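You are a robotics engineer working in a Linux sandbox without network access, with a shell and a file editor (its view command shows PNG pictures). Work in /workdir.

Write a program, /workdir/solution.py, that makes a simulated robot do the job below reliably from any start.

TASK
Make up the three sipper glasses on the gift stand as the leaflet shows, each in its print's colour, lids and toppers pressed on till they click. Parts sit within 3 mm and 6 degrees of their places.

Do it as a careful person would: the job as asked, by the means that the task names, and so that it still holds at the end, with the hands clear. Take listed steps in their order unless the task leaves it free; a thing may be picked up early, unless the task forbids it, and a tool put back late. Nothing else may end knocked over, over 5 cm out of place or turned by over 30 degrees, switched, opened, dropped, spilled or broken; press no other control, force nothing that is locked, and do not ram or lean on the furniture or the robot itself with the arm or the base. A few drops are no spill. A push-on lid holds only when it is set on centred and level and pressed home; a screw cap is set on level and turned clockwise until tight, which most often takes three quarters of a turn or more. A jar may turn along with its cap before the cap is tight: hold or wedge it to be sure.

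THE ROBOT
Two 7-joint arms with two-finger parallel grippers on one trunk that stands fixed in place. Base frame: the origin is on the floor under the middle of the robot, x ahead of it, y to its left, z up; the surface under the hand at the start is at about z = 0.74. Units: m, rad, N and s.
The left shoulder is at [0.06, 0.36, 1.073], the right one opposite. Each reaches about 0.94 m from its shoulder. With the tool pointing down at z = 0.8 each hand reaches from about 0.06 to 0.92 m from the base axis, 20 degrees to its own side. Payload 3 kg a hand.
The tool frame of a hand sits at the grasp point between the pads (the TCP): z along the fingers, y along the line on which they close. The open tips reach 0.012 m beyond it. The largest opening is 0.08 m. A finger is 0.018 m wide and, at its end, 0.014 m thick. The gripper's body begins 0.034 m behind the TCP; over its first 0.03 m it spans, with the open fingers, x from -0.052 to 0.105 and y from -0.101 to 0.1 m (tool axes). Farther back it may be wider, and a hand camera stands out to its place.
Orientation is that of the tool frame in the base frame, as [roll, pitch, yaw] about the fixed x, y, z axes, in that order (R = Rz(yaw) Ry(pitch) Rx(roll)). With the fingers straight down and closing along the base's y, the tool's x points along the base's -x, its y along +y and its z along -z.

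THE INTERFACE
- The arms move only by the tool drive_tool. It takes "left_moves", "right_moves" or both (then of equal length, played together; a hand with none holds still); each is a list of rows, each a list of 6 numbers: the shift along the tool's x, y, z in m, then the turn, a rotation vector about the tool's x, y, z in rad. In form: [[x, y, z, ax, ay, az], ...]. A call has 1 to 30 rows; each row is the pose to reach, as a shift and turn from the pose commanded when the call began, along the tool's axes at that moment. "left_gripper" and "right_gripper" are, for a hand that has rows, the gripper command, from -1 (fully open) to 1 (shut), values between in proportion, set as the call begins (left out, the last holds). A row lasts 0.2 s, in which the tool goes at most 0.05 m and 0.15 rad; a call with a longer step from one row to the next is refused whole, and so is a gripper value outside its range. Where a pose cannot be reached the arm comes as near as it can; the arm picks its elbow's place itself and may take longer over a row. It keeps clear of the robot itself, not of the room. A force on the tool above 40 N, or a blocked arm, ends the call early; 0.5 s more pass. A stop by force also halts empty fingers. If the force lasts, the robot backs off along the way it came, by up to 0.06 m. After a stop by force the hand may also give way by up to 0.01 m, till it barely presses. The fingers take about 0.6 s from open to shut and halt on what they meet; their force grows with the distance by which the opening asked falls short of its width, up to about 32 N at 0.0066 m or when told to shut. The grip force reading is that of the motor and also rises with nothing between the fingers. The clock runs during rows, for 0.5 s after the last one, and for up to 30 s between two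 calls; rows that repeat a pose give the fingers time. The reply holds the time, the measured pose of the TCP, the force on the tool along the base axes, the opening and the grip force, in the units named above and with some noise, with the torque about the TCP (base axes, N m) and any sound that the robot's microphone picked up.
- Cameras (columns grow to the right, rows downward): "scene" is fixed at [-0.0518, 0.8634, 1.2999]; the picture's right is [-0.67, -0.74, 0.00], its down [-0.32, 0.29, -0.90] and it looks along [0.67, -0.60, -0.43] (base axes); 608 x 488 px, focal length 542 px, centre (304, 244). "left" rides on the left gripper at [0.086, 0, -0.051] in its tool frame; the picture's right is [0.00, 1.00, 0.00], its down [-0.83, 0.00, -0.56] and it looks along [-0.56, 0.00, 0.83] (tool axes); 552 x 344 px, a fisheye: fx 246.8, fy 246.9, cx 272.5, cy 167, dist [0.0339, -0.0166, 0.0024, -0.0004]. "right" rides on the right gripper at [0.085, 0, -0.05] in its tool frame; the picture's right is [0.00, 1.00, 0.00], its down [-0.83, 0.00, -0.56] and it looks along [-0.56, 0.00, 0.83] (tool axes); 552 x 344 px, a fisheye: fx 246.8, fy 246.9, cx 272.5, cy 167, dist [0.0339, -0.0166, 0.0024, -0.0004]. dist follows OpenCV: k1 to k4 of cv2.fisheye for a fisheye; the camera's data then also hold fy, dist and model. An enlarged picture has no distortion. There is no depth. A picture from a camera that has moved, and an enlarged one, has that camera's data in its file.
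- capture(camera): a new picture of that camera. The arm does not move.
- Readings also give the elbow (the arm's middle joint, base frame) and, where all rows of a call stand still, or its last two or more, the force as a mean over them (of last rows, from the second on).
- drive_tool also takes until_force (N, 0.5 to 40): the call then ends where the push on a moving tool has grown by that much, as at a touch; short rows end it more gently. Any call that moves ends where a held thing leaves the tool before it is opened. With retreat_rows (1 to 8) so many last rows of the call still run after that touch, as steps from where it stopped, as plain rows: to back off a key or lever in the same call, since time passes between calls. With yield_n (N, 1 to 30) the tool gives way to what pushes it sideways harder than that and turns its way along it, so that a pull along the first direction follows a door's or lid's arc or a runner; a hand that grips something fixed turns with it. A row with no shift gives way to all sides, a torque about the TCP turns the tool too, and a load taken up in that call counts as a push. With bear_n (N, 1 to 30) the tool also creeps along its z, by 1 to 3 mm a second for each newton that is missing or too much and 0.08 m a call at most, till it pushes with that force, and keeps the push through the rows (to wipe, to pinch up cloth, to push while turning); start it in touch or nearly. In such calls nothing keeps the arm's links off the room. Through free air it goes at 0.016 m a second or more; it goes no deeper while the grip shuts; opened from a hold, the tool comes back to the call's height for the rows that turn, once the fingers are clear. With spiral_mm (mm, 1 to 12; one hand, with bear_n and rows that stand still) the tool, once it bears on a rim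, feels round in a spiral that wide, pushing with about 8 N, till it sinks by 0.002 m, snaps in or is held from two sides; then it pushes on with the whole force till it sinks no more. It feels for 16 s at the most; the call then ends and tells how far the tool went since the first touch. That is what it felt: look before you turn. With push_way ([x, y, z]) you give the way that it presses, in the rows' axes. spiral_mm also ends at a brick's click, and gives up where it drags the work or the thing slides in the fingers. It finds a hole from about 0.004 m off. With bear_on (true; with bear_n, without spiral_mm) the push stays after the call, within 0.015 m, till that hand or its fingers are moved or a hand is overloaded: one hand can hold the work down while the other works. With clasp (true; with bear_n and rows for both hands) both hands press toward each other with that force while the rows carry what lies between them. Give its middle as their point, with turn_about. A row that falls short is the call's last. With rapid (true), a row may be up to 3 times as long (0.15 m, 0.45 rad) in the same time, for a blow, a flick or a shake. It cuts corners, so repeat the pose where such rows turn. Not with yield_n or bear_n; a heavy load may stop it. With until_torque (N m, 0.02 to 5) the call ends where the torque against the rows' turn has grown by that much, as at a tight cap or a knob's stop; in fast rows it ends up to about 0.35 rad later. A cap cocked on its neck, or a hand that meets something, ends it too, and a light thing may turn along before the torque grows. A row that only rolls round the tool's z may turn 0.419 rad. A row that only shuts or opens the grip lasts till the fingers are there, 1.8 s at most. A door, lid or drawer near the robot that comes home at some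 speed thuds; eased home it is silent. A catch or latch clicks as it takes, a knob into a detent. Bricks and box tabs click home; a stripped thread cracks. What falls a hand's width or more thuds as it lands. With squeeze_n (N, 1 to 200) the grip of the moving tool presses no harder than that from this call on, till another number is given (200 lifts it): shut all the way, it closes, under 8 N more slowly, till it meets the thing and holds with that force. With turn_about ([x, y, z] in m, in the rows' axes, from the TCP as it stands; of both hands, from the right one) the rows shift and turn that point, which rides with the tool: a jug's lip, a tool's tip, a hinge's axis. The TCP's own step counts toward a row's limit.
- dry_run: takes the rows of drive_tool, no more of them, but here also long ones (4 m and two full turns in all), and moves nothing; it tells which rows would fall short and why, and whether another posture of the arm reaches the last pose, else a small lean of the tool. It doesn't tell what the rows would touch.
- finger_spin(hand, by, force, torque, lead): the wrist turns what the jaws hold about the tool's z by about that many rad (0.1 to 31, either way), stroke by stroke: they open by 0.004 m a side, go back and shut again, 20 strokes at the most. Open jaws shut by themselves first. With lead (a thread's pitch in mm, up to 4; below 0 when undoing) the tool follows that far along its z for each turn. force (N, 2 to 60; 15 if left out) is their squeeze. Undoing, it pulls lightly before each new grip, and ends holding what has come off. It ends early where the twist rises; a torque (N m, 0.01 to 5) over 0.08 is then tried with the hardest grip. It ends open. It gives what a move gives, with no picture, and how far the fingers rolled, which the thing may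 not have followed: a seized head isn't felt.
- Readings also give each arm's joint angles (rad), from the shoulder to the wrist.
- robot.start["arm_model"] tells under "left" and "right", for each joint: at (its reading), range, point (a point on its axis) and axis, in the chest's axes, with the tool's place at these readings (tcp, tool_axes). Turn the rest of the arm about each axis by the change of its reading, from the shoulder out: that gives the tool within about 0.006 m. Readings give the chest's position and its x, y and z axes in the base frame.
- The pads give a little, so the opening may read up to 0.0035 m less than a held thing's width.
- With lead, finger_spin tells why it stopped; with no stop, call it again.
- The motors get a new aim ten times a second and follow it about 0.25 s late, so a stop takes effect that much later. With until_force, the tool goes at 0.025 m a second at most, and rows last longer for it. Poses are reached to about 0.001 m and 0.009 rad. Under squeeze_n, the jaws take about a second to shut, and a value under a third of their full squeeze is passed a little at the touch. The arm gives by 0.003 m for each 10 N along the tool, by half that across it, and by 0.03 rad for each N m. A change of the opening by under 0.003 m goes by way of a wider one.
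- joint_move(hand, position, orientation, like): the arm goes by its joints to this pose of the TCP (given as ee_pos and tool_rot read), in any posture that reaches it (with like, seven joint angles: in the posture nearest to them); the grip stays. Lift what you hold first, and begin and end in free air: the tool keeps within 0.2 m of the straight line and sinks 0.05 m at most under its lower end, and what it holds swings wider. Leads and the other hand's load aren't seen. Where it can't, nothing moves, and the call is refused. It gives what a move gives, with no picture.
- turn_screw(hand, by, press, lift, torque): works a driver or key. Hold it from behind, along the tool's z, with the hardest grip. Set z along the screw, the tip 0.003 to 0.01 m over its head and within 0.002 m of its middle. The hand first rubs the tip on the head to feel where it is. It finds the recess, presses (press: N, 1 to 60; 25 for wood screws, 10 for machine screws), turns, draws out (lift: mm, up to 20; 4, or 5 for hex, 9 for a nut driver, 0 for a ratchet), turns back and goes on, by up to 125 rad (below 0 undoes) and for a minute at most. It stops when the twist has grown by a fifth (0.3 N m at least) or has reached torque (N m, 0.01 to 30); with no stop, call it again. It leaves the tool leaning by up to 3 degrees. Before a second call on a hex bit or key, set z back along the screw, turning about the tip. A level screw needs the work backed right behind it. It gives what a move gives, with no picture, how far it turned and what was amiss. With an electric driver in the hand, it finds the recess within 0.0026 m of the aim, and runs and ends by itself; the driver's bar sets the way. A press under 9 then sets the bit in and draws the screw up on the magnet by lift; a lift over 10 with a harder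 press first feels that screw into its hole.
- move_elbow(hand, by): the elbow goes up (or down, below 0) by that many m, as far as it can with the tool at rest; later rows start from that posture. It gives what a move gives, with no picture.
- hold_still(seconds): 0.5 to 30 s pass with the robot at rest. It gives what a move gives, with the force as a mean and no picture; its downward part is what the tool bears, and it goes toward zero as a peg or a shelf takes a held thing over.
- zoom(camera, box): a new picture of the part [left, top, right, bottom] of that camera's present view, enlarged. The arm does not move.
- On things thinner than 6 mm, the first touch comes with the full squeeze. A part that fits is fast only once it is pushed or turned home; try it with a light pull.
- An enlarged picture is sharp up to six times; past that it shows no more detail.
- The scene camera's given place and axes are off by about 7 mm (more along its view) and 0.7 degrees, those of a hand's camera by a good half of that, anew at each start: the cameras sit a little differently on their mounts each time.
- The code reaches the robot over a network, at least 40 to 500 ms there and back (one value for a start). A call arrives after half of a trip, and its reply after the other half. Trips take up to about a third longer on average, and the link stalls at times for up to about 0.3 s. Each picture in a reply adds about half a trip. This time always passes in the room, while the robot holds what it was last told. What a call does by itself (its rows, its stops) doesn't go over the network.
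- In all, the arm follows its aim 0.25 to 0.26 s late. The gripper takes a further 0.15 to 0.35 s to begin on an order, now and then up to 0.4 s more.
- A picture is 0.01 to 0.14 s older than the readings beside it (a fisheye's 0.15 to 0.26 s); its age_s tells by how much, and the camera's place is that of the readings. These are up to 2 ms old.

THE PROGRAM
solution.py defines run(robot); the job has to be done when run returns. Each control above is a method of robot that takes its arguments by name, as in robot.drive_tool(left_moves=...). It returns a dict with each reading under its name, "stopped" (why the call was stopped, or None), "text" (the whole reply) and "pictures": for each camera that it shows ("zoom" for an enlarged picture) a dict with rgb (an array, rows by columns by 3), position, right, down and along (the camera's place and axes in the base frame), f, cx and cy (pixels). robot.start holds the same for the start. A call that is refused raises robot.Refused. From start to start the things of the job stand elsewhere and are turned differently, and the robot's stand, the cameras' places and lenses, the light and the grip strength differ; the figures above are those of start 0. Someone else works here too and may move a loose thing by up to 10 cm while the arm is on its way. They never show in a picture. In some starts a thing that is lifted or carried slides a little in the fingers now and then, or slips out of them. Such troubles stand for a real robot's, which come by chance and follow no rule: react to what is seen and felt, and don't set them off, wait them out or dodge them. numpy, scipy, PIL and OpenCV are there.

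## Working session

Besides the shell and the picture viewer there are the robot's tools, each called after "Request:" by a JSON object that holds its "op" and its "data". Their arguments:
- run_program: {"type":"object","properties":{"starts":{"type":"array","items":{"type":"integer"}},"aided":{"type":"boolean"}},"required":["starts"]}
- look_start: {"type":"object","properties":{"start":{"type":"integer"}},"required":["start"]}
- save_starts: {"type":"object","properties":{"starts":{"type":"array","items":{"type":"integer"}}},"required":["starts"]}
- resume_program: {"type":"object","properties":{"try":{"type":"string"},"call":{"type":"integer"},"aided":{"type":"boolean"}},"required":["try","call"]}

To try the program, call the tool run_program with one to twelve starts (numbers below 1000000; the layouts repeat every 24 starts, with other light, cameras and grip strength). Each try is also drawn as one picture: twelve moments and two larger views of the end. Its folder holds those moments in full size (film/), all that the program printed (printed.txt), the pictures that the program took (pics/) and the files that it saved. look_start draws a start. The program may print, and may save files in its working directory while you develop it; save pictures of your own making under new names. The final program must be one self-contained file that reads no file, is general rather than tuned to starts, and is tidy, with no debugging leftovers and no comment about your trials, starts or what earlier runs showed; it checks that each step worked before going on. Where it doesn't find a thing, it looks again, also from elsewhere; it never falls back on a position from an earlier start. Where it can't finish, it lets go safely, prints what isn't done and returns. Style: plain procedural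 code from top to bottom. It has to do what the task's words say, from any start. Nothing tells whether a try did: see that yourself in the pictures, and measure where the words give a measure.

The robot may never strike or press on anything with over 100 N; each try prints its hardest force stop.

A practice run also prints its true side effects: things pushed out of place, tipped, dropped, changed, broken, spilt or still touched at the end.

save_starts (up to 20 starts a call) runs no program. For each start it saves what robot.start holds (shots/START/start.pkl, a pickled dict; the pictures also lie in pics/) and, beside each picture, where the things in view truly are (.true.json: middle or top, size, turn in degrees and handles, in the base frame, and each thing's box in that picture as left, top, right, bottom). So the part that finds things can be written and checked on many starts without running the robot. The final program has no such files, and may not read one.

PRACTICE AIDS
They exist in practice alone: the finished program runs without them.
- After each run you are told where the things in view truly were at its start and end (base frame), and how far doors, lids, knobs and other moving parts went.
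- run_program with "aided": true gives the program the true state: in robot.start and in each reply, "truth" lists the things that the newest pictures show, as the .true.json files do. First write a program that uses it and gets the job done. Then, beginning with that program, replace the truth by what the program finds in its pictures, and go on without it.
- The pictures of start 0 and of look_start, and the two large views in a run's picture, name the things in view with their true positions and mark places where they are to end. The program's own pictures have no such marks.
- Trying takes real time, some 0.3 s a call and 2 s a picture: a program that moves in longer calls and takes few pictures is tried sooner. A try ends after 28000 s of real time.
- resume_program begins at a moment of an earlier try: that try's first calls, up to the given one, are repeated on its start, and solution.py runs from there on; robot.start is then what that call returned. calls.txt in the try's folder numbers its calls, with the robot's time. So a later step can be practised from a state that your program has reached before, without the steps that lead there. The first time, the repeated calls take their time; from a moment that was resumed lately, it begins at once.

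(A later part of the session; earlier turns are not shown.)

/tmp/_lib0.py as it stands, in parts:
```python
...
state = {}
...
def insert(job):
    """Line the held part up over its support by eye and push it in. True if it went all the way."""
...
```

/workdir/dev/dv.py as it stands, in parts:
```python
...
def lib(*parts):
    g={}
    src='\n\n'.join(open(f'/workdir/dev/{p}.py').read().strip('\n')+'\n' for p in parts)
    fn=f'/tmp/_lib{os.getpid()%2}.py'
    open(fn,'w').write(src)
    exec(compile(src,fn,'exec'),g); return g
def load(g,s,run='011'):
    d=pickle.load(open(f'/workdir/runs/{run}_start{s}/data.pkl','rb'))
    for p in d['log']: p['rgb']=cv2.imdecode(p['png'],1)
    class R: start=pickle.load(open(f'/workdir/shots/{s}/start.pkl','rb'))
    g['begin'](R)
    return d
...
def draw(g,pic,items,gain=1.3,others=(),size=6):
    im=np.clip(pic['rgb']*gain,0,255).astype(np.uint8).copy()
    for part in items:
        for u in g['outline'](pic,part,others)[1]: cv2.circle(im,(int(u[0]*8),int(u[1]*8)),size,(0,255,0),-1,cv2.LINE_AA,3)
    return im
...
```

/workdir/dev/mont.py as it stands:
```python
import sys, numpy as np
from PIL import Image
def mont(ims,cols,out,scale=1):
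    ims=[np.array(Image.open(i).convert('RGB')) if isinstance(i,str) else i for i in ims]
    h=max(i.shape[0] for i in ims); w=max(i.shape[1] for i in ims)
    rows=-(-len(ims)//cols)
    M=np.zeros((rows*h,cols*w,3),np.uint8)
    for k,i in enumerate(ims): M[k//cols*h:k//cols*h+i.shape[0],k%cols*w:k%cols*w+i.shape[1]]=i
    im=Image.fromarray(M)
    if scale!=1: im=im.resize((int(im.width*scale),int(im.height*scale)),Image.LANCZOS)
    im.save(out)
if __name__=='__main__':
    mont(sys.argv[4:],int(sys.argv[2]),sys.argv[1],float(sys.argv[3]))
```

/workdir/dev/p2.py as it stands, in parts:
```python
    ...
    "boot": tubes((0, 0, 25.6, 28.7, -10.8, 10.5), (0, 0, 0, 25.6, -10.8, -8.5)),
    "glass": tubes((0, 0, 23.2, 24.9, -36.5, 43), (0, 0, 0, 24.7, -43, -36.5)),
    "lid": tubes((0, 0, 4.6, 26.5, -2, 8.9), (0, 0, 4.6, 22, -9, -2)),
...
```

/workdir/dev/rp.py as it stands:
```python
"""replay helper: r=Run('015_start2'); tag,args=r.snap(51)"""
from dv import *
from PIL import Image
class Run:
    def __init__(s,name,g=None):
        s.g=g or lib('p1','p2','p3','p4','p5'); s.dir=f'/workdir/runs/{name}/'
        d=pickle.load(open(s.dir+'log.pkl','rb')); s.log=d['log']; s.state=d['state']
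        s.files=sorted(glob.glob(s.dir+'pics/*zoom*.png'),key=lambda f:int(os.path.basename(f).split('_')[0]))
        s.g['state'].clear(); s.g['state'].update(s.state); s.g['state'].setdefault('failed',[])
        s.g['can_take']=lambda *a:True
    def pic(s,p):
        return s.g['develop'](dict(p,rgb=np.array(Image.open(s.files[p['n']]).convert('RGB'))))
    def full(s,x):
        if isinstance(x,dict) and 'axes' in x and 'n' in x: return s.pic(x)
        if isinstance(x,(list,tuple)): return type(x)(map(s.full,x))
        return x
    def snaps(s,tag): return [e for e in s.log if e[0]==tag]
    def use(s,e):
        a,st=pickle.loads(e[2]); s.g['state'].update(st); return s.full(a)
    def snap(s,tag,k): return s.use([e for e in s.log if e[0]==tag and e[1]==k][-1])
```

View /tmp/m.png

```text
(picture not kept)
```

```bash
cd /workdir && grep -a -E 'examine|marks|stock' runs/016_start9/log.txt | head -16 | cut -c1-170; python3 dev/mont.py /tmp/m.png 1 1 runs/016_start9/d002_examine.jpg runs/016_start9/d003_examine.jpg
```

```text
 547  174   examine left - glass sc65 tilt0.2 err[ 0.1 -0.4 -0.4]/0 moved 0.8 d001
 547  174    marks [ 22. 177.  22.]
 547  174    marks [ 14. 176.  27.]
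 578  189 !! examine right None  d002
 620  220 !! examine left - glass sc45 tilt85.3 err[ 0.7  0.3 -3.4]/90 moved 13.9 d003
 620  220    marks [93.  0.  4.]
 620  220    marks [225.   0.  10.]
 649  243   examine left - glass sc46 tilt93.5 err[ 1.4  2.3 -4.7]/90 moved 6.4 d004
 649  243    marks [  5.   0. 172.]
 649  243    marks [  0.   0. 133.]
 649  243 stock [ 0.394  1.084 -0.57   0.582] missing [] s-:70 lpu:65 lpi:66 lye:70 bpu:46/12 bpi:58 bye:60/13 spu:55 spi:56 sye:46 tpu:56 tpi:51 tye:54 gpi:65 gpu:45/85 
 714  294   examine left pur boot sc64 tilt11.3 err[-0.1 -0.5  0.1]/11 moved 0.7 d005
 812  364   examine left pin boot sc57 tilt0.2 err[-0.6 -1.   0.1]/0 moved 0.8 d012
 883  416   examine left yel boot sc51 tilt0.1 err[-0.5 -1.1  0.4]/0 moved 2.4 d017
 979  485   examine left pur glass sc43 tilt94.9 err[-0.2  6.3 -2. ]/90 moved 6.2 d022
1090  552   examine left pur glass sc53 tilt0.2 err[-0.  -1.2 -2.7]/180 moved 2.0 d025
```

View /tmp/m.png

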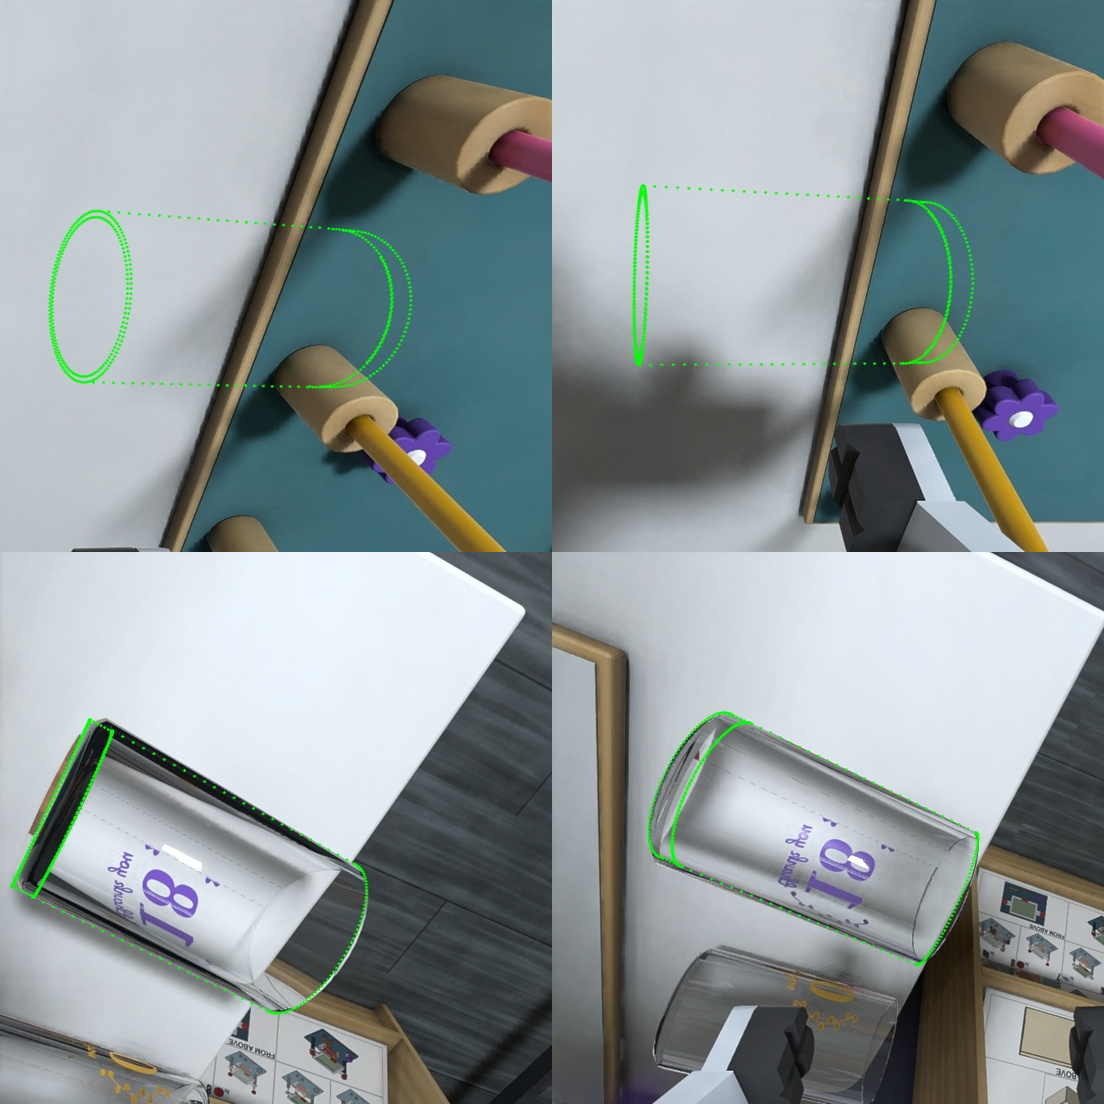

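```bash
cd /workdir && cat > /tmp/a.py <<'P'
from rp import *
import gc
data=[]
for name in ('016_start5','016_start7','016_start9','016_start0','016_start10','016_start11','016_start3','016_start6','016_start26','016_start28'):
    r=Run(name)
    for e in r.snaps('examine'):
        a,st=pickle.loads(e[2])
        if a[1]['kind']!='glass': continue
        pics,part,known,res=a
        ts=[t for t in pics[-1]['truth'] if t['name'].endswith('sipper glass')]
        t=min(ts,key=lambda t:np.linalg.norm(t['centre']-part['p'])) if ts else None
        d=np.linalg.norm(t['centre']-part['p']) if t else 9
        print(name[4:],e[1],'guess sc%d tilt%d'%(100*part.get('score',0),r.g['tilt'](part)),'d%.0f'%(1000*d),'true tilt',t and t['tilt'],'res',res and 'sc%d t%d e%.1f'%(100*res['score'],r.g['tilt'](res),1000*np.linalg.norm(t['centre']-res['p']) if t else 0))
print(t)
P
./py /tmp/a.py | awk '{printf "%s | ", $0; if (NR%2==0) print ""}'
```

```text
start5 1 guess sc75 tilt0 d1 true tilt 0 res sc71 t0 e0.9 | start5 2 guess sc64 tilt0 d1 true tilt 0 res sc66 t0 e0.5 | 
start5 3 guess sc46 tilt86 d2 true tilt 90 res sc40 t88 e2.4 | start5 19 guess sc40 tilt88 d2 true tilt 90 res sc43 t88 e1.9 | 
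start5 22 guess sc57 tilt90 d3 true tilt 90 res sc73 t90 e2.1 | start5 25 guess sc42 tilt1 d6 true tilt 0 res sc64 t0 e0.9 | 
start5 30 guess sc71 tilt0 d1 true tilt 0 res sc72 t0 e1.0 | start5 35 guess sc66 tilt0 d0 true tilt 0 res sc66 t0 e0.7 | 
start7 1 guess sc73 tilt0 d1 true tilt 0 res sc72 t0 e0.6 | start7 2 guess sc68 tilt0 d75 true tilt 0 res None | 
start7 3 guess sc67 tilt0 d75 true tilt 0 res None | start7 4 guess sc40 tilt88 d2 true tilt 90 res sc44 t89 e2.6 | 
start7 5 guess sc17 tilt87 d230 true tilt 0 res None | start7 6 guess sc16 tilt103 d358 true tilt 90 res None | 
start7 7 guess sc16 tilt97 d469 true tilt 90 res None | start7 8 guess sc14 tilt79 d452 true tilt 90 res sc43 t71 e454.9 | 
start7 27 guess sc43 tilt71 d455 true tilt 90 res sc46 t69 e450.3 | start9 1 guess sc72 tilt0 d1 true tilt 0 res sc65 t0 e0.5 | 
start9 2 guess sc42 tilt82 d564 true tilt 0 res None | start9 3 guess sc42 tilt89 d13 true tilt 90 res sc45 t85 e3.4 | 
start9 4 guess sc41 tilt84 d2 true tilt 90 res sc46 t93 e5.4 | start9 22 guess sc45 tilt85 d3 true tilt 90 res sc43 t94 e6.6 | 
start9 25 guess sc53 tilt0 d5 true tilt 180 res sc53 t0 e3.0 | start9 32 guess sc65 tilt0 d1 true tilt 0 res sc71 t0 e0.5 | 
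start9 37 guess sc46 tilt93 d5 true tilt 90 res sc44 t95 e4.2 | start9 40 guess sc40 tilt2 d2 true tilt 180 res sc44 t0 e3.6 | 
start9 63 guess sc60 tilt1 d3 true tilt 180 res sc48 t0 e3.9 | start9 64 guess sc48 tilt0 d4 true tilt 180 res sc42 t0 e2.0 | 
start0 1 guess sc79 tilt0 d1 true tilt 0 res sc75 t0 e0.9 | start0 2 guess sc69 tilt0 d1 true tilt 0 res sc71 t0 e1.0 | 
start0 3 guess sc63 tilt0 d1 true tilt 0 res sc66 t0 e1.1 | start0 19 guess sc71 tilt0 d1 true tilt 0 res sc72 t0 e1.0 | 
start0 24 guess sc75 tilt0 d1 true tilt 0 res sc70 t0 e1.1 | start0 29 guess sc66 tilt0 d1 true tilt 0 res sc69 t0 e1.0 | 
start10 1 guess sc75 tilt0 d69 true tilt 0 res None | start10 2 guess sc69 tilt0 d2 true tilt 0 res sc75 t0 e1.1 | 
start10 3 guess sc67 tilt0 d2 true tilt 0 res sc71 t0 e1.2 | start10 4 guess sc15 tilt97 d478 true tilt 0 res None | 
start10 5 guess sc72 tilt0 d1 true tilt 0 res sc76 t0 e1.3 | start10 6 guess sc71 tilt0 d1 true tilt 0 res sc59 t0 e1.4 | 
start10 7 guess sc63 tilt0 d1 true tilt 0 res sc73 t0 e1.0 | start10 23 guess sc76 tilt0 d1 true tilt 0 res sc71 t0 e1.1 | 
start10 28 guess sc73 tilt0 d1 true tilt 0 res sc74 t0 e1.0 | start10 33 guess sc59 tilt0 d1 true tilt 0 res sc73 t0 e1.1 | 
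start11 1 guess sc73 tilt0 d1 true tilt 0 res sc74 t0 e0.7 | start11 2 guess sc70 tilt0 d1 true tilt 0 res sc73 t0 e0.9 | 
start11 3 guess sc64 tilt0 d1 true tilt 0 res None | start11 4 guess sc61 tilt0 d0 true tilt 0 res None | 
start11 5 guess sc39 tilt90 d415 true tilt 0 res None | start11 6 guess sc17 tilt2 d269 true tilt 0 res None | 
start11 7 guess sc14 tilt89 d306 true tilt 0 res None | start11 8 guess sc72 tilt0 d1 true tilt 0 res sc73 t0 e1.3 | 
start11 9 guess sc64 tilt0 d1 true tilt 0 res sc75 t0 e0.8 | start11 10 guess sc62 tilt0 d1 true tilt 0 res None | 
start11 11 guess sc62 tilt0 d1 true tilt 0 res None | start11 12 guess sc14 tilt88 d309 true tilt 0 res None | 
start11 13 guess sc68 tilt0 d0 true tilt 0 res sc75 t0 e1.0 | start11 14 guess sc62 tilt0 d1 true tilt 0 res sc72 t0 e1.6 | 
start11 15 guess sc53 tilt0 d1 true tilt 0 res sc71 t0 e0.9 | start11 31 guess sc72 tilt0 d2 true tilt 0 res sc68 t0 e0.8 | 
start11 38 guess sc75 tilt0 d1 true tilt 0 res sc66 t0 e1.0 | start11 43 guess sc71 tilt0 d1 true tilt 0 res sc72 t0 e1.0 | 
start3 1 guess sc73 tilt0 d2 true tilt 0 res sc75 t0 e1.3 | start3 2 guess sc68 tilt0 d1 true tilt 0 res sc74 t0 e1.0 | 
start3 3 guess sc63 tilt0 d2 true tilt 0 res sc73 t0 e1.6 | start3 20 guess sc75 tilt0 d1 true tilt 0 res sc74 t0 e1.2 | 
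start3 25 guess sc74 tilt0 d1 true tilt 0 res sc75 t0 e0.9 | start3 30 guess sc73 tilt0 d2 true tilt 0 res sc71 t0 e1.8 | 
start6 1 guess sc69 tilt0 d1 true tilt 0 res sc72 t0 e0.5 | start6 2 guess sc68 tilt0 d2 true tilt 0 res sc72 t0 e1.2 | 
start6 3 guess sc64 tilt0 d1 true tilt 0 res sc75 t0 e0.9 | start6 19 guess sc75 tilt0 d1 true tilt 0 res sc73 t0 e0.8 | 
start6 24 guess sc72 tilt0 d1 true tilt 0 res sc71 t0 e1.2 | start6 29 guess sc72 tilt0 d1 true tilt 0 res sc63 t0 e0.4 | 
start26 1 guess sc72 tilt0 d1 true tilt 0 res sc75 t0 e1.1 | start26 2 guess sc69 tilt0 d1 true tilt 0 res sc72 t0 e1.2 | 
start26 3 guess sc67 tilt0 d1 true tilt 0 res sc75 t0 e0.7 | start26 19 guess sc72 tilt0 d1 true tilt 0 res sc67 t0 e0.6 | 
start26 28 guess sc75 tilt0 d1 true tilt 0 res sc73 t0 e1.3 | start26 33 guess sc75 tilt0 d1 true tilt 0 res sc75 t0 e1.1 | 
start28 1 guess sc74 tilt0 d62 true tilt 0 res None | start28 2 guess sc70 tilt0 d0 true tilt 0 res sc71 t0 e0.9 | 
start28 3 guess sc69 tilt0 d1 true tilt 0 res sc68 t0 e1.5 | start28 4 guess sc17 tilt100 d639 true tilt 0 res None | 
start28 5 guess sc72 tilt0 d1 true tilt 0 res sc73 t0 e1.4 | start28 6 guess sc71 tilt0 d1 true tilt 0 res sc67 t0 e1.7 | 
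start28 7 guess sc64 tilt0 d0 true tilt 0 res sc69 t0 e1.8 | start28 23 guess sc67 tilt0 d2 true tilt 0 res sc68 t0 e1.2 | 
start28 28 guess sc69 tilt0 d2 true tilt 0 res sc70 t0 e1.5 | start28 33 guess sc73 tilt0 d1 true tilt 0 res sc66 t0 e1.6 | 
{'name': 'sipper glass', 'centre': [0.535, 0.545, 0.792], 'size': [0.05, 0.05, 0.086], 'yaw': 176.0, 'tilt': 0, 'foot_top_z': [0.749, 0.835]} | 
```

```bash
cd /workdir && python3 dev/mont.py /tmp/m.png 2 0.75 runs/016_start5/d019_examine.jpg runs/016_start5/d022_examine.jpg runs/016_start7/d004_examine.jpg runs/016_start9/d022_examine.jpg runs/016_start9/d037_examine.jpg runs/016_start9/d040_examine.jpg
```

```text
(no output)
```

View /tmp/m.png

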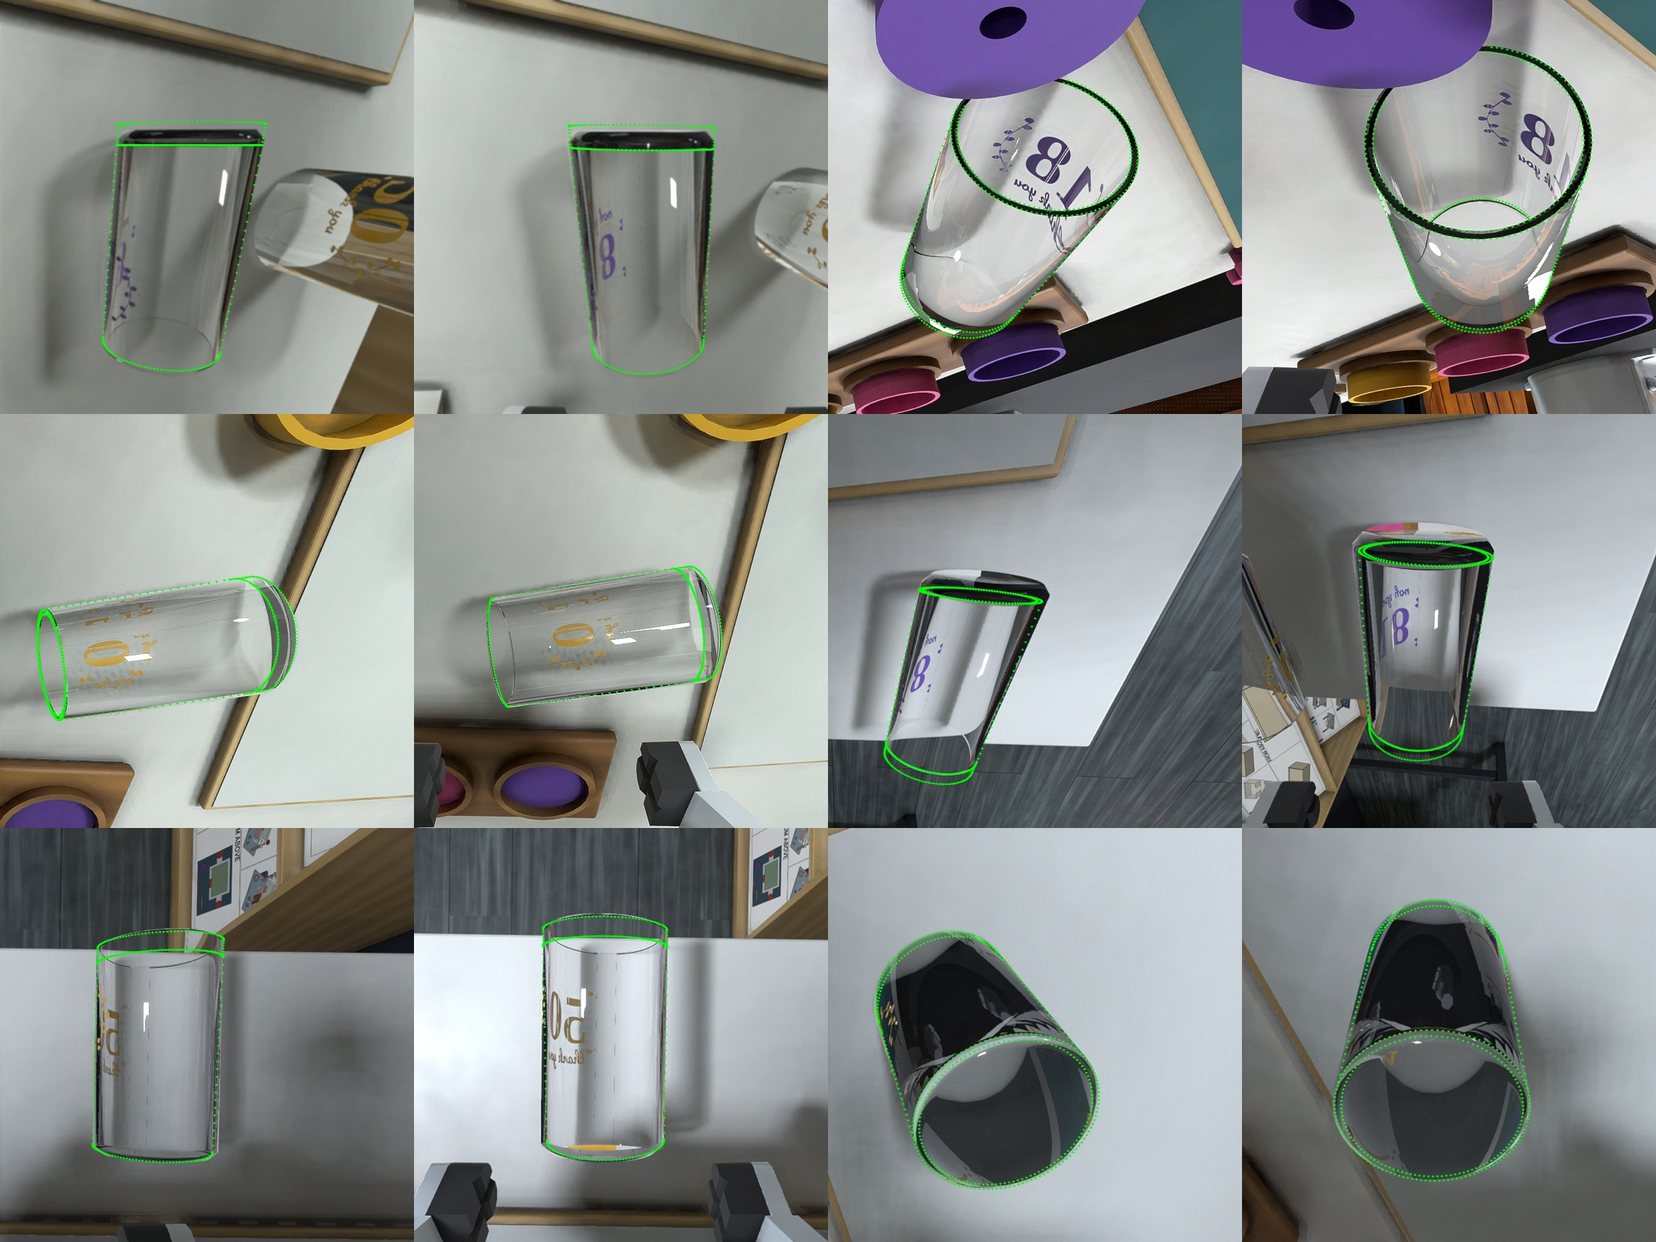

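```bash
cd /workdir && cp -r dev old/v16 && cat > /tmp/gl.py <<'P'
from rp import *
cases=[('016_start5',3,1),('016_start5',19,1),('016_start5',22,1),('016_start7',4,1),('016_start9',3,1),('016_start9',4,0),('016_start9',22,-1),('016_start9',37,-1),('016_start9',25,-1),('016_start9',40,-1),('016_start9',63,-1),('016_start9',64,-1),
 ('016_start9',1,1),('016_start9',32,1),('016_start10',6,1),('016_start6',29,1),('016_start5',25,1),('016_start0',3,1)]
out=[]
for name,k,sgn in cases:
    r=Run(name); e=[e for e in r.snaps('examine') if e[1]==k][-1]
    (pics,part,known,res),st=pickle.loads(e[2])
    pics=[dict(p,rgb=np.array(Image.open(r.files[p['n']]).convert('RGB'))) for p in pics]
    t=min([t for t in pics[-1]['truth'] if t['name'].endswith('sipper glass')],key=lambda t:np.linalg.norm(t['centre']-part['p']))
    out.append(dict(name=name[4:]+' %d'%k,pics=pics,known=known,res=res,sgn=sgn,t=t,state={**{k:r.state[k] for k in ('white','lens','mount','leaflet','mats')},**st}))
a=out[5]['res']['R'][:,2]@out[7]['res']['R'][:,2]; out[5]['sgn']=-1 if a>0 else 1
for c in out:
    if c['sgn']<0: c['res']=r.g['flipped'](c['res'])
    print(c['name'],c['res']['R'][:,2].round(2),c['t']['centre'],c['t']['yaw'],c['t']['tilt']) if c['t']['tilt']==90 else 0
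pickle.dump(out,open('/tmp/glass.pkl','wb'))
P
./py /tmp/gl.py
cat > /tmp/gl2.py <<'P'
from dv import *
C=pickle.load(open('/tmp/glass.pkl','rb'))
def test(g,label):
    row=[]
    for c in C:
        g['state'].clear(); g['state'].update(c['state'])
        pics=[g['develop'](dict(p)) for p in c['pics']]
        rs=[g['best_match'](pics,[h],g['cube'](0.009,0.0015),[3,3,3,5,5,5],g['around'](c['res'],c['known'])) for h in (c['res'],g['flipped'](c['res']))]
        row.append('%d/%d:%.0f'%(100*rs[0]['score'],100*rs[1]['score'],1000*np.linalg.norm(rs[0]['p']-c['t']['centre'])))
    print(label,' '.join(row[:8]),'| upside',' '.join(row[8:12]),'| up',' '.join(row[12:]),flush=True)
if __name__=='__main__':
  for label,shape in (('base',None),('chamfer2',[(0,0,23.2,24.9,-36.5,43),(0,0,0,24.9,-41,-36.5),(0,0,0,23,-43,-41)]),('chamfer3',[(0,0,23.2,24.9,-36.5,43),(0,0,0,24.9,-40,-36.5),(0,0,0,22,-43,-40)]),('narrow',[(0,0,23.2,24.9,-40,43),(0,0,0,23.2,-43,-40)])):
    for thru in (0,1):
        g=lib('p1','p2','p3','p4','p5')
        if shape: g['SHAPES']['glass']=g['tubes'](*shape)
        if thru:
            b=g['behind']
            def behind(picture,part,points,skin=0.00012,b=b):
                r=b(picture,part,points,skin)
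                if part['kind']=='glass' and skin==0.00012:
                    q=(points-part['p'])@part['R']
                    if part['R'][2,2]>-0.5: r&=~((q[:,2]>0.0429)&(np.hypot(q[:,0],q[:,1])>0.024))
                return r
            g['behind']=behind
        test(g,label+' thru'*thru)
P
./py /tmp/gl2.py
```

```text
start5 3 [1.   0.09 0.03] [0.703, 0.494, 0.765] 95.0 90
start5 19 [1.   0.08 0.02] [0.703, 0.494, 0.765] 95.0 90
start5 22 [ 0.72 -0.69 -0.  ] [0.549, 0.067, 0.765] 46.0 90
start7 4 [ 0.07 -1.    0.01] [0.702, 0.3, 0.765] 4.0 90
start9 3 [0.06 0.99 0.08] [0.489, 0.528, 0.765] 174.0 90
start9 4 [-0.02  1.    0.06] [0.588, 0.534, 0.765] 180.0 90
start9 22 [0.11 0.99 0.08] [0.489, 0.528, 0.765] 174.0 90
start9 37 [-0.01  0.99  0.1 ] [0.588, 0.534, 0.765] 180.0 90
base 40/33:2 43/32:2 73/48:2 43/42:7 52/41:3 45/46:3 48/47:3 44/43:7 | upside 58/52:4 56/47:4 61/48:4 52/39:4 | up 66/42:1 71/55:0 59/44:1 63/33:0 64/43:1 66/39:1
base thru 36/33:2 39/44:2 73/44:2 41/36:6 45/38:3 42/42:3 44/47:3 36/36:3 | upside 58/52:4 56/47:4 61/48:4 52/39:4 | up 66/42:1 71/55:0 59/44:1 63/33:0 64/43:1 66/39:1
chamfer2 40/38:4 39/46:2 80/59:2 55/48:3 58/57:3 53/62:4 44/51:6 62/57:2 | upside 60/57:2 55/50:2 61/54:2 52/46:2 | up 77/62:1 83/66:1 67/55:1 71/59:0 75/57:1 78/64:1
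chamfer2 thru 35/39:4 36/46:2 80/58:2 54/40:3 49/52:3 47/57:4 40/51:6 42/46:2 | upside 60/57:2 55/50:2 61/54:2 52/46:2 | up 77/62:1 83/66:1 67/55:1 71/59:0 75/57:1 78/64:1
chamfer3 37/40:3 32/46:3 81/45:2 61/47:1 55/59:3 51/58:3 46/50:6 61/50:1 | upside 55/59:1 52/50:1 55/55:1 52/49:1 | up 77/44:1 83/57:1 66/40:1 72/52:0 75/52:1 79/54:1
chamfer3 thru 33/40:4 31/47:4 81/44:2 59/39:1 47/54:3 46/53:3 41/50:7 43/40:1 | upside 55/59:1 52/50:1 55/55:1 52/49:1 | up 77/44:1 83/57:1 66/40:1 72/52:0 75/52:1 79/54:1
narrow 40/37:4 34/46:4 82/64:2 58/46:2 54/56:3 50/56:4 48/51:6 51/48:3 | upside 62/59:2 57/50:2 61/56:2 53/49:2 | up 77/48:1 83/61:1 67/48:1 73/45:0 77/48:1 79/56:1
narrow thru 34/37:4 32/47:4 82/56:2 57/38:2 44/51:3 44/51:4 42/51:6 42/38:2 | upside 62/59:2 57/50:2 61/56:2 53/49:2 | up 77/48:1 83/61:1 67/48:1 73/45:0 77/48:1 79/56:1
```

```bash
cd /workdir && cat > /tmp/gl3.py <<'P'
from dv import *
C=pickle.load(open('/tmp/glass.pkl','rb'))
g=lib('p1','p2','p3','p4','p5')
P=[]
for c in C:
    g['state'].clear(); g['state'].update(c['state']); P.append([g['develop'](dict(p)) for p in c['pics']])
def shape(x):
    ri,ro,top,floor,c1,rb,bot=x
    return g['tubes']((0,0,ri,ro,floor,top),(0,0,0,ro,c1,floor),(0,0,0,rb,bot,c1))
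def ev(x,first=False):
    g['SHAPES']['glass']=shape(x); g['rims'].cache_clear(); s=[]
    for c,pics in zip(C,P):
        g['state'].clear(); g['state'].update(c['state'])
        kn=g['around'](c['res'],c['known'])
        if first:
            c['res']=dict(c['res'],p=np.array(c['t']['centre']))
            if c['t']['tilt']==90:
                a=c['res']['R'][:,2]; c['res']['R']=g['turn'](g['shortest_turn'](a,a*[1,1,0]))@c['res']['R']
            c['res']=g['best_match'](pics,[c['res']],g['cube'](0.002,0.001),[1,1,1,2,2,2],kn)
        s.append(g['fit'](pics,c['res'],[1,1,1,1,1,1],kn,windows=(0.7,.5,.35,.3,.3))['score'])
    return np.array(s)
x=np.array([23.2,24.9,43,-36.5,-40.3,22.5,-43.])
best=ev(x,True); print(best.round(2))
for step in (0.6,0.3,0.15):
    for i in range(7):
        for sg in (1,-1):
            while True:
                y=x.copy(); y[i]+=sg*step; s=ev(y)
                if s.mean()>best.mean()+5e-4: x,best=y,s
                else: break
    print(x.round(2),best.mean().round(3))
print(best.round(2))
ims=[]
for i in (1,3,6,7,9,12):
    c=C[i]; g['state'].update(c['state']); g['SHAPES']['glass']=shape(x); g['rims'].cache_clear()
    part=g['fit'](P[i],c['res'],[1]*6,[],windows=(0.7,.5,.35,.3,.3)); pic=P[i][1]
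    u=g['project'](pic,part['p']-0.036*part['R'][:,2]); im=draw(g,pic,[part],size=3)
    im=cv2.copyMakeBorder(im,200,200,200,200,0); u=u.astype(int)+200
    ims.append(cv2.resize(im[u[1]-130:u[1]+130,u[0]-130:u[0]+130],None,fx=1.6,fy=1.6))
mont(ims,3,'/tmp/m.png')
P
time ./py /tmp/gl3.py
```

```text
[0.38 0.51 0.81 0.61 0.55 0.5  0.59 0.63 0.6  0.55 0.6  0.55 0.78 0.83 0.67 0.72 0.75 0.8 ]
[ 23.2  24.9  43.  -36.5 -40.3  22.5 -43. ] 0.635
[ 23.2  24.9  43.  -36.5 -40.6  22.5 -43. ] 0.637
[ 23.2   24.9   42.7  -36.5  -40.6   22.65 -43.  ] 0.639
[0.41 0.47 0.8  0.62 0.57 0.53 0.56 0.66 0.62 0.55 0.61 0.55 0.78 0.83 0.67 0.72 0.76 0.8 ]
real	0m16.058s
user	0m15.966s
sys	0m0.304s
```

View /tmp/m.png

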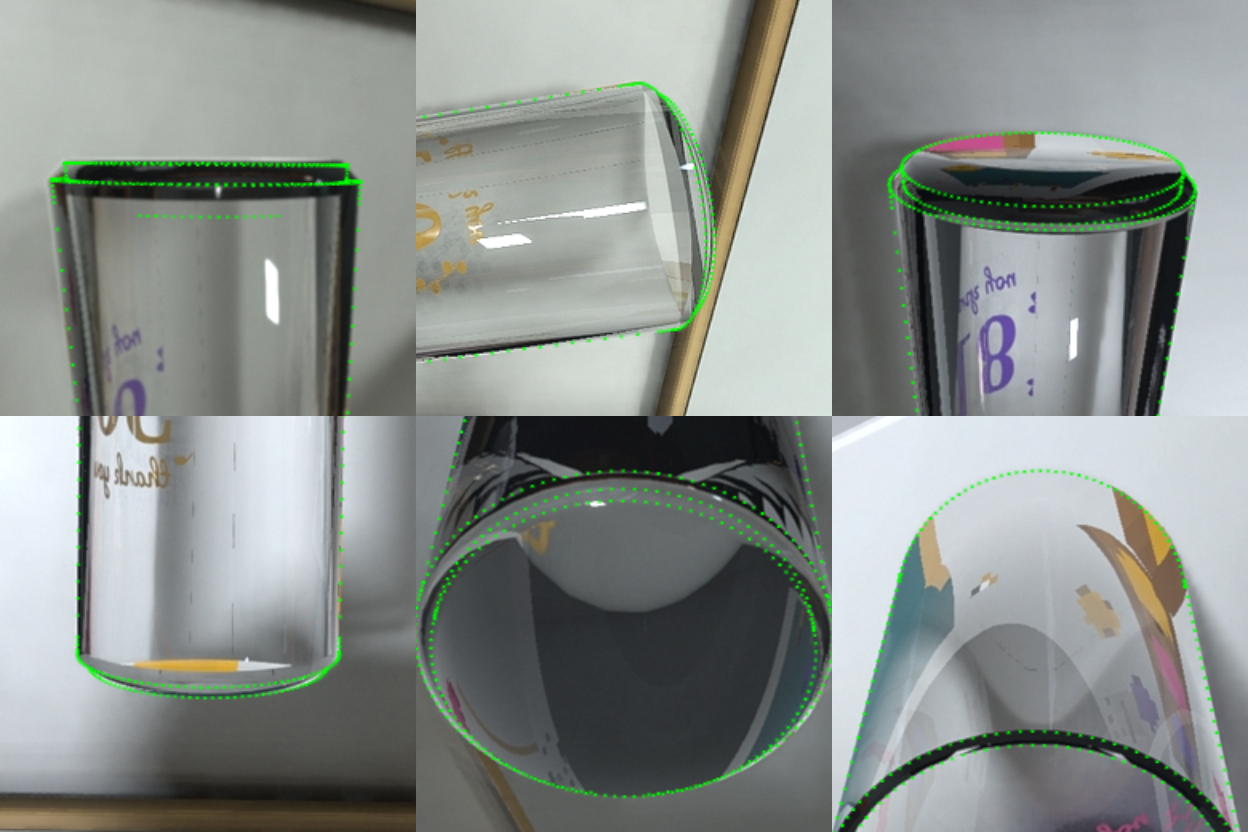

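```bash
cd /workdir && ls runs/016_start0/d03[4-9]* runs/016_start0/d04[0-7]* | xargs -n1 basename | tr '\n' ' '; python3 - <<'P'
import sys; sys.path.insert(0,'dev')
from mont import *
d='runs/016_start0/'
a=[np.array(Image.open(d+f)) for f in ('d035_examine.jpg','d042_examine.jpg')]
b=np.hstack([np.array(Image.open(d+f)) for f in ('d040_grip.jpg','d044_grip.jpg')])
import glob
c=np.array(Image.open(sorted(glob.glob(d+'d04[78]_examine.jpg'))[0]))
mont(a+[b,c],2,'/tmp/m.png',0.75)
P
```

```text
d034_examine.jpg d035_examine.jpg d036_examine.jpg d037_grip.jpg d038_grip.jpg d039_examine.jpg d040_grip.jpg d041_grip.jpg d042_examine.jpg d043_grip.jpg d044_grip.jpg d045_examine.jpg d046_grip.jpg d047_grip.jpg 
```

View /tmp/m.png

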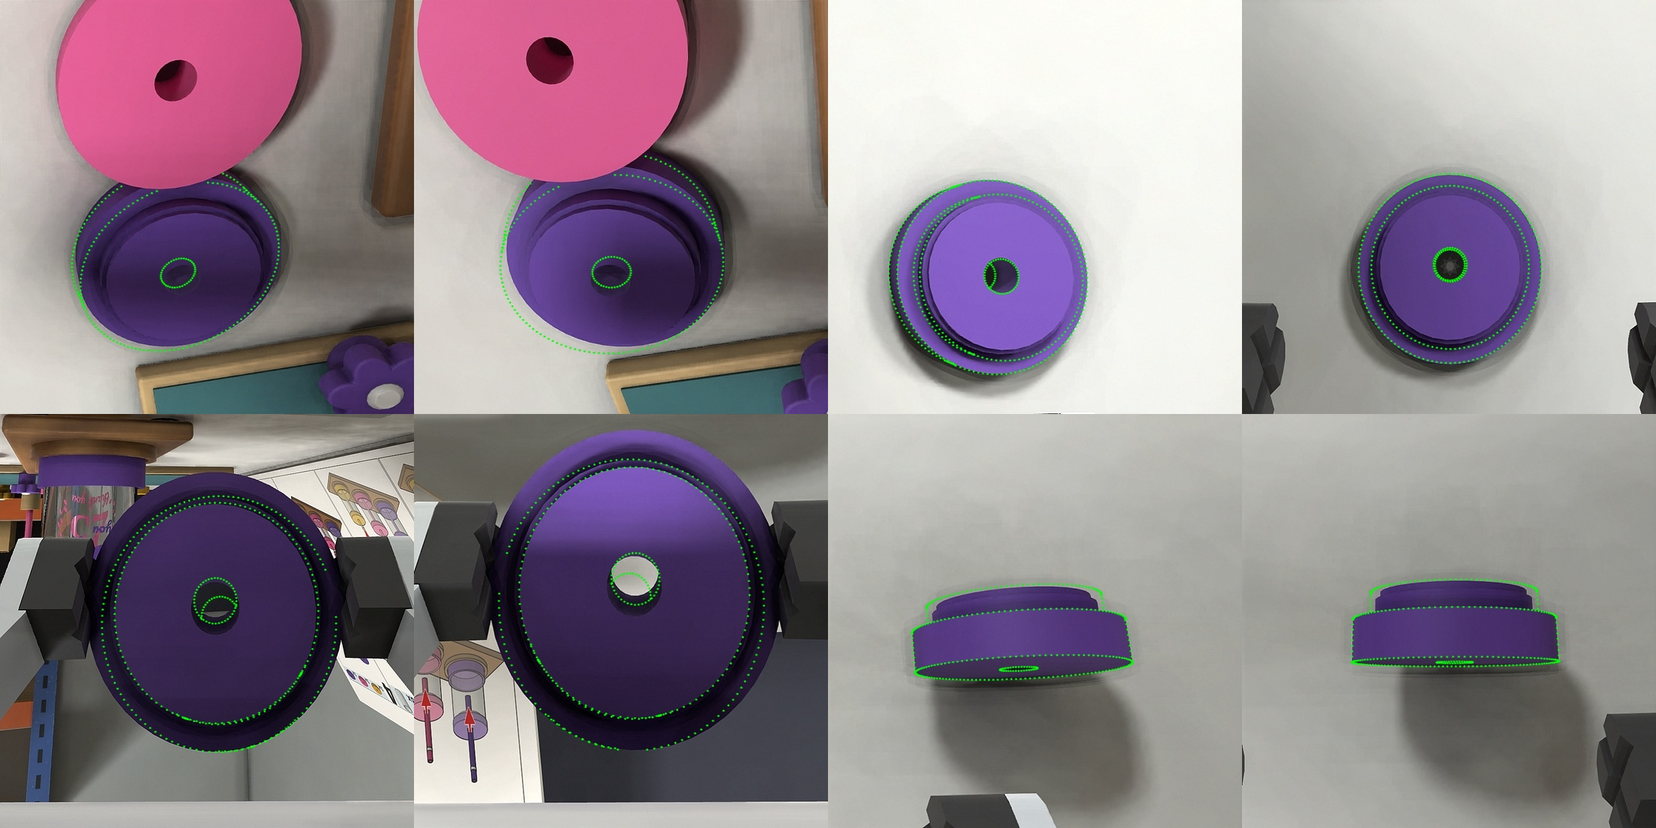

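```bash
cd /workdir && sed -i 's|"glass": tubes((0, 0, 23.2, 24.9, -36.5, 43), (0, 0, 0, 24.7, -43, -36.5)),|"glass": tubes((0, 0, 23.2, 24.9, -40.4, 43), (0, 0, 0, 23.2, -40.4, -36.5), (0, 0, 0, 22.6, -43, -40.4)),|' dev/p2.py && cat > /tmp/l.py <<'P'
from rp import *
r=Run('016_start0'); g=r.g
C=[]
for e in r.snaps('examine'):
    a,st=pickle.loads(e[2])
    if a[1]['kind']=='lid' and a[3] is not None and len(C)<8:
        pics,part,known,res=r.use(e); C.append((pics,res,g['around'](res,known))); print(e[1],int(g['tilt'](res)),round(res['score'],2),end='; ')
def shape(x):
    h,R,top,z0,r1,z1,r2,z2=x
    return g['tubes']((0,0,h,R,z0,top),(0,0,h,r1,z1,z0),(0,0,h,r2,z2,z1))
def ev(x):
    g['SHAPES']['lid']=shape(x); g['rims'].cache_clear()
    return np.array([g['fit'](pics,res,[1,1,1,2,2,2],kn,windows=(0.7,.5,.35,.3,.3))['score'] for pics,res,kn in C])
x=np.array([4.6,26.5,8.9,-2,21.5,-6,20,-9.])
best=ev(x); print(best.round(2))
for step in (0.8,0.4,0.2,0.1):
    for i in list(range(8))*2:
        for sg in (1,-1):
            while True:
                y=x.copy(); y[i]+=sg*step; s=ev(y)
                if s.mean()>best.mean()+5e-4: x,best=y,s
                else: break
    print(x.round(2),best.mean().round(3))
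print(best.round(2)); ev(x)
ims=[]
for pics,res,kn in C:
    if g['tilt'](res)>45 and len(ims)<6:
        part=g['fit'](pics,res,[1,1,1,2,2,2],kn); pic=pics[0]
        u=g['project'](pic,part['p']); im=draw(g,pic,[part],size=2,gain=1.6)
        im=cv2.copyMakeBorder(im,200,200,200,200,0); u=u.astype(int)+200
        ims.append(cv2.resize(im[u[1]-170:u[1]+170,u[0]-170:u[0]+170],None,fx=1.3,fy=1.3))
mont(ims,3,'/tmp/m.png')
P
./py /tmp/l.py
```

```text
34 0 0.81; 36 179 0.3; 39 179 0.32; 42 179 0.31; 45 179 0.33; 48 89 0.54; 55 0 0.74; 60 0 0.75; [0.84 0.56 0.6  0.56 0.59 0.69 0.82 0.82]
[ 4.6 26.5  8.9 -2.  20.7 -6.8 20.8 -8.2] 0.757
[ 4.6 26.5  8.9 -2.  20.7 -7.2 20.8 -8.6] 0.763
[ 4.6 26.5  8.9 -2.  20.7 -7.  20.8 -8.6] 0.765
[ 4.6 26.4  8.9 -2.  20.7 -7.  20.8 -8.6] 0.771
[0.85 0.71 0.75 0.7  0.73 0.75 0.82 0.86]
```

View /tmp/m.png

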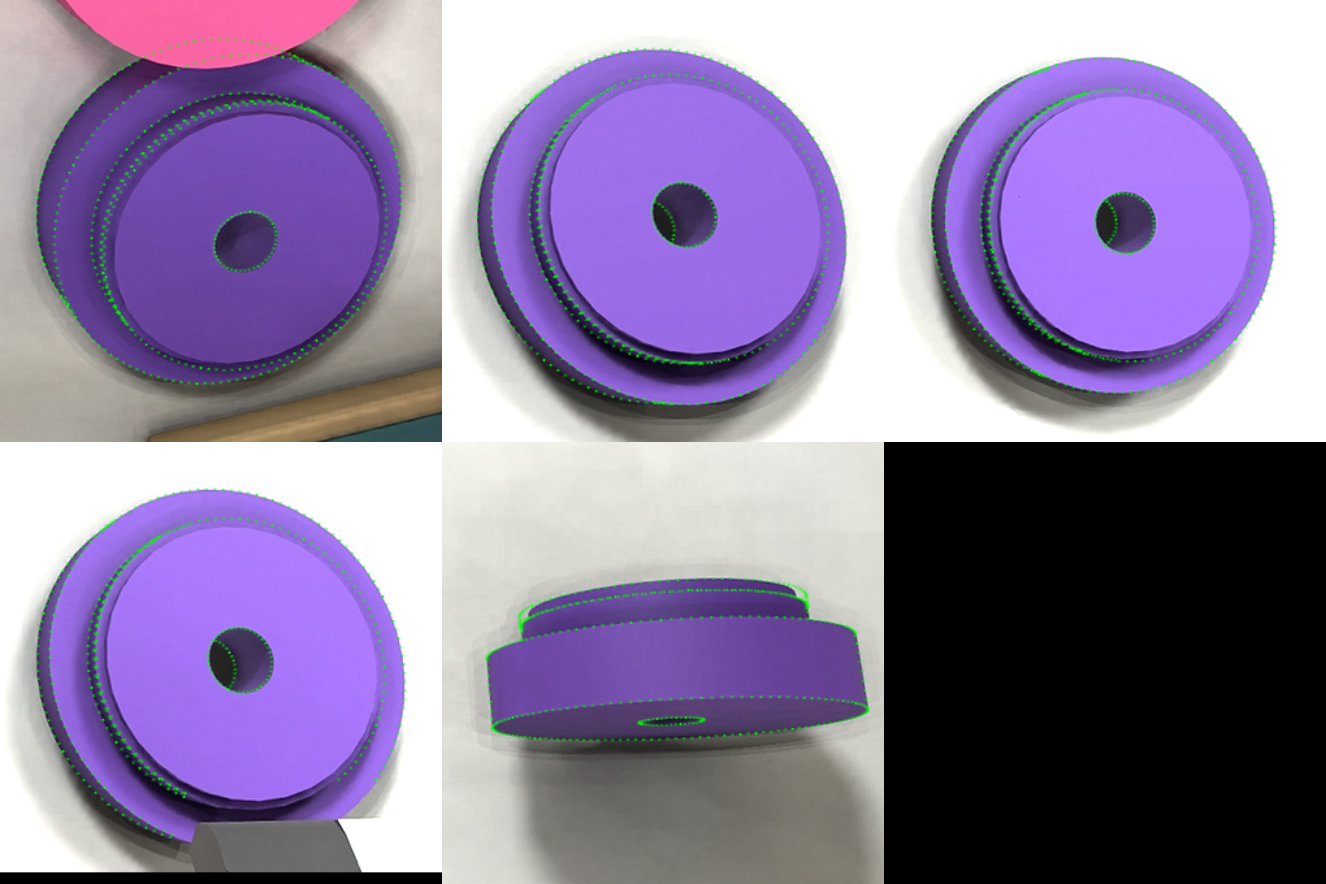

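```bash
cd /workdir && sed -i 's/x=np.array(\[4.6,26.5,8.9,-2,21.5,-6,20,-9.\])/x=np.array([4.6,26.45,8.9,-2,20.7,-6.8,19.1,-9.])/; s/for step in (0.8,0.4,0.2,0.1)/for step in (0.3,0.15)/' /tmp/l.py && ./py /tmp/l.py | tail -4
```

```text
34 0 0.81; 36 179 0.3; 39 179 0.32; 42 179 0.31; 45 179 0.33; 48 89 0.54; 55 0 0.74; 60 0 0.75; [0.85 0.75 0.75 0.66 0.72 0.79 0.82 0.84]
[ 4.6  26.45  8.9  -2.   20.7  -6.8  19.4  -9.  ] 0.808
[ 4.6  26.45  8.9  -2.   20.7  -6.95 19.4  -9.  ] 0.809
[0.85 0.81 0.81 0.72 0.8  0.82 0.82 0.84]
```

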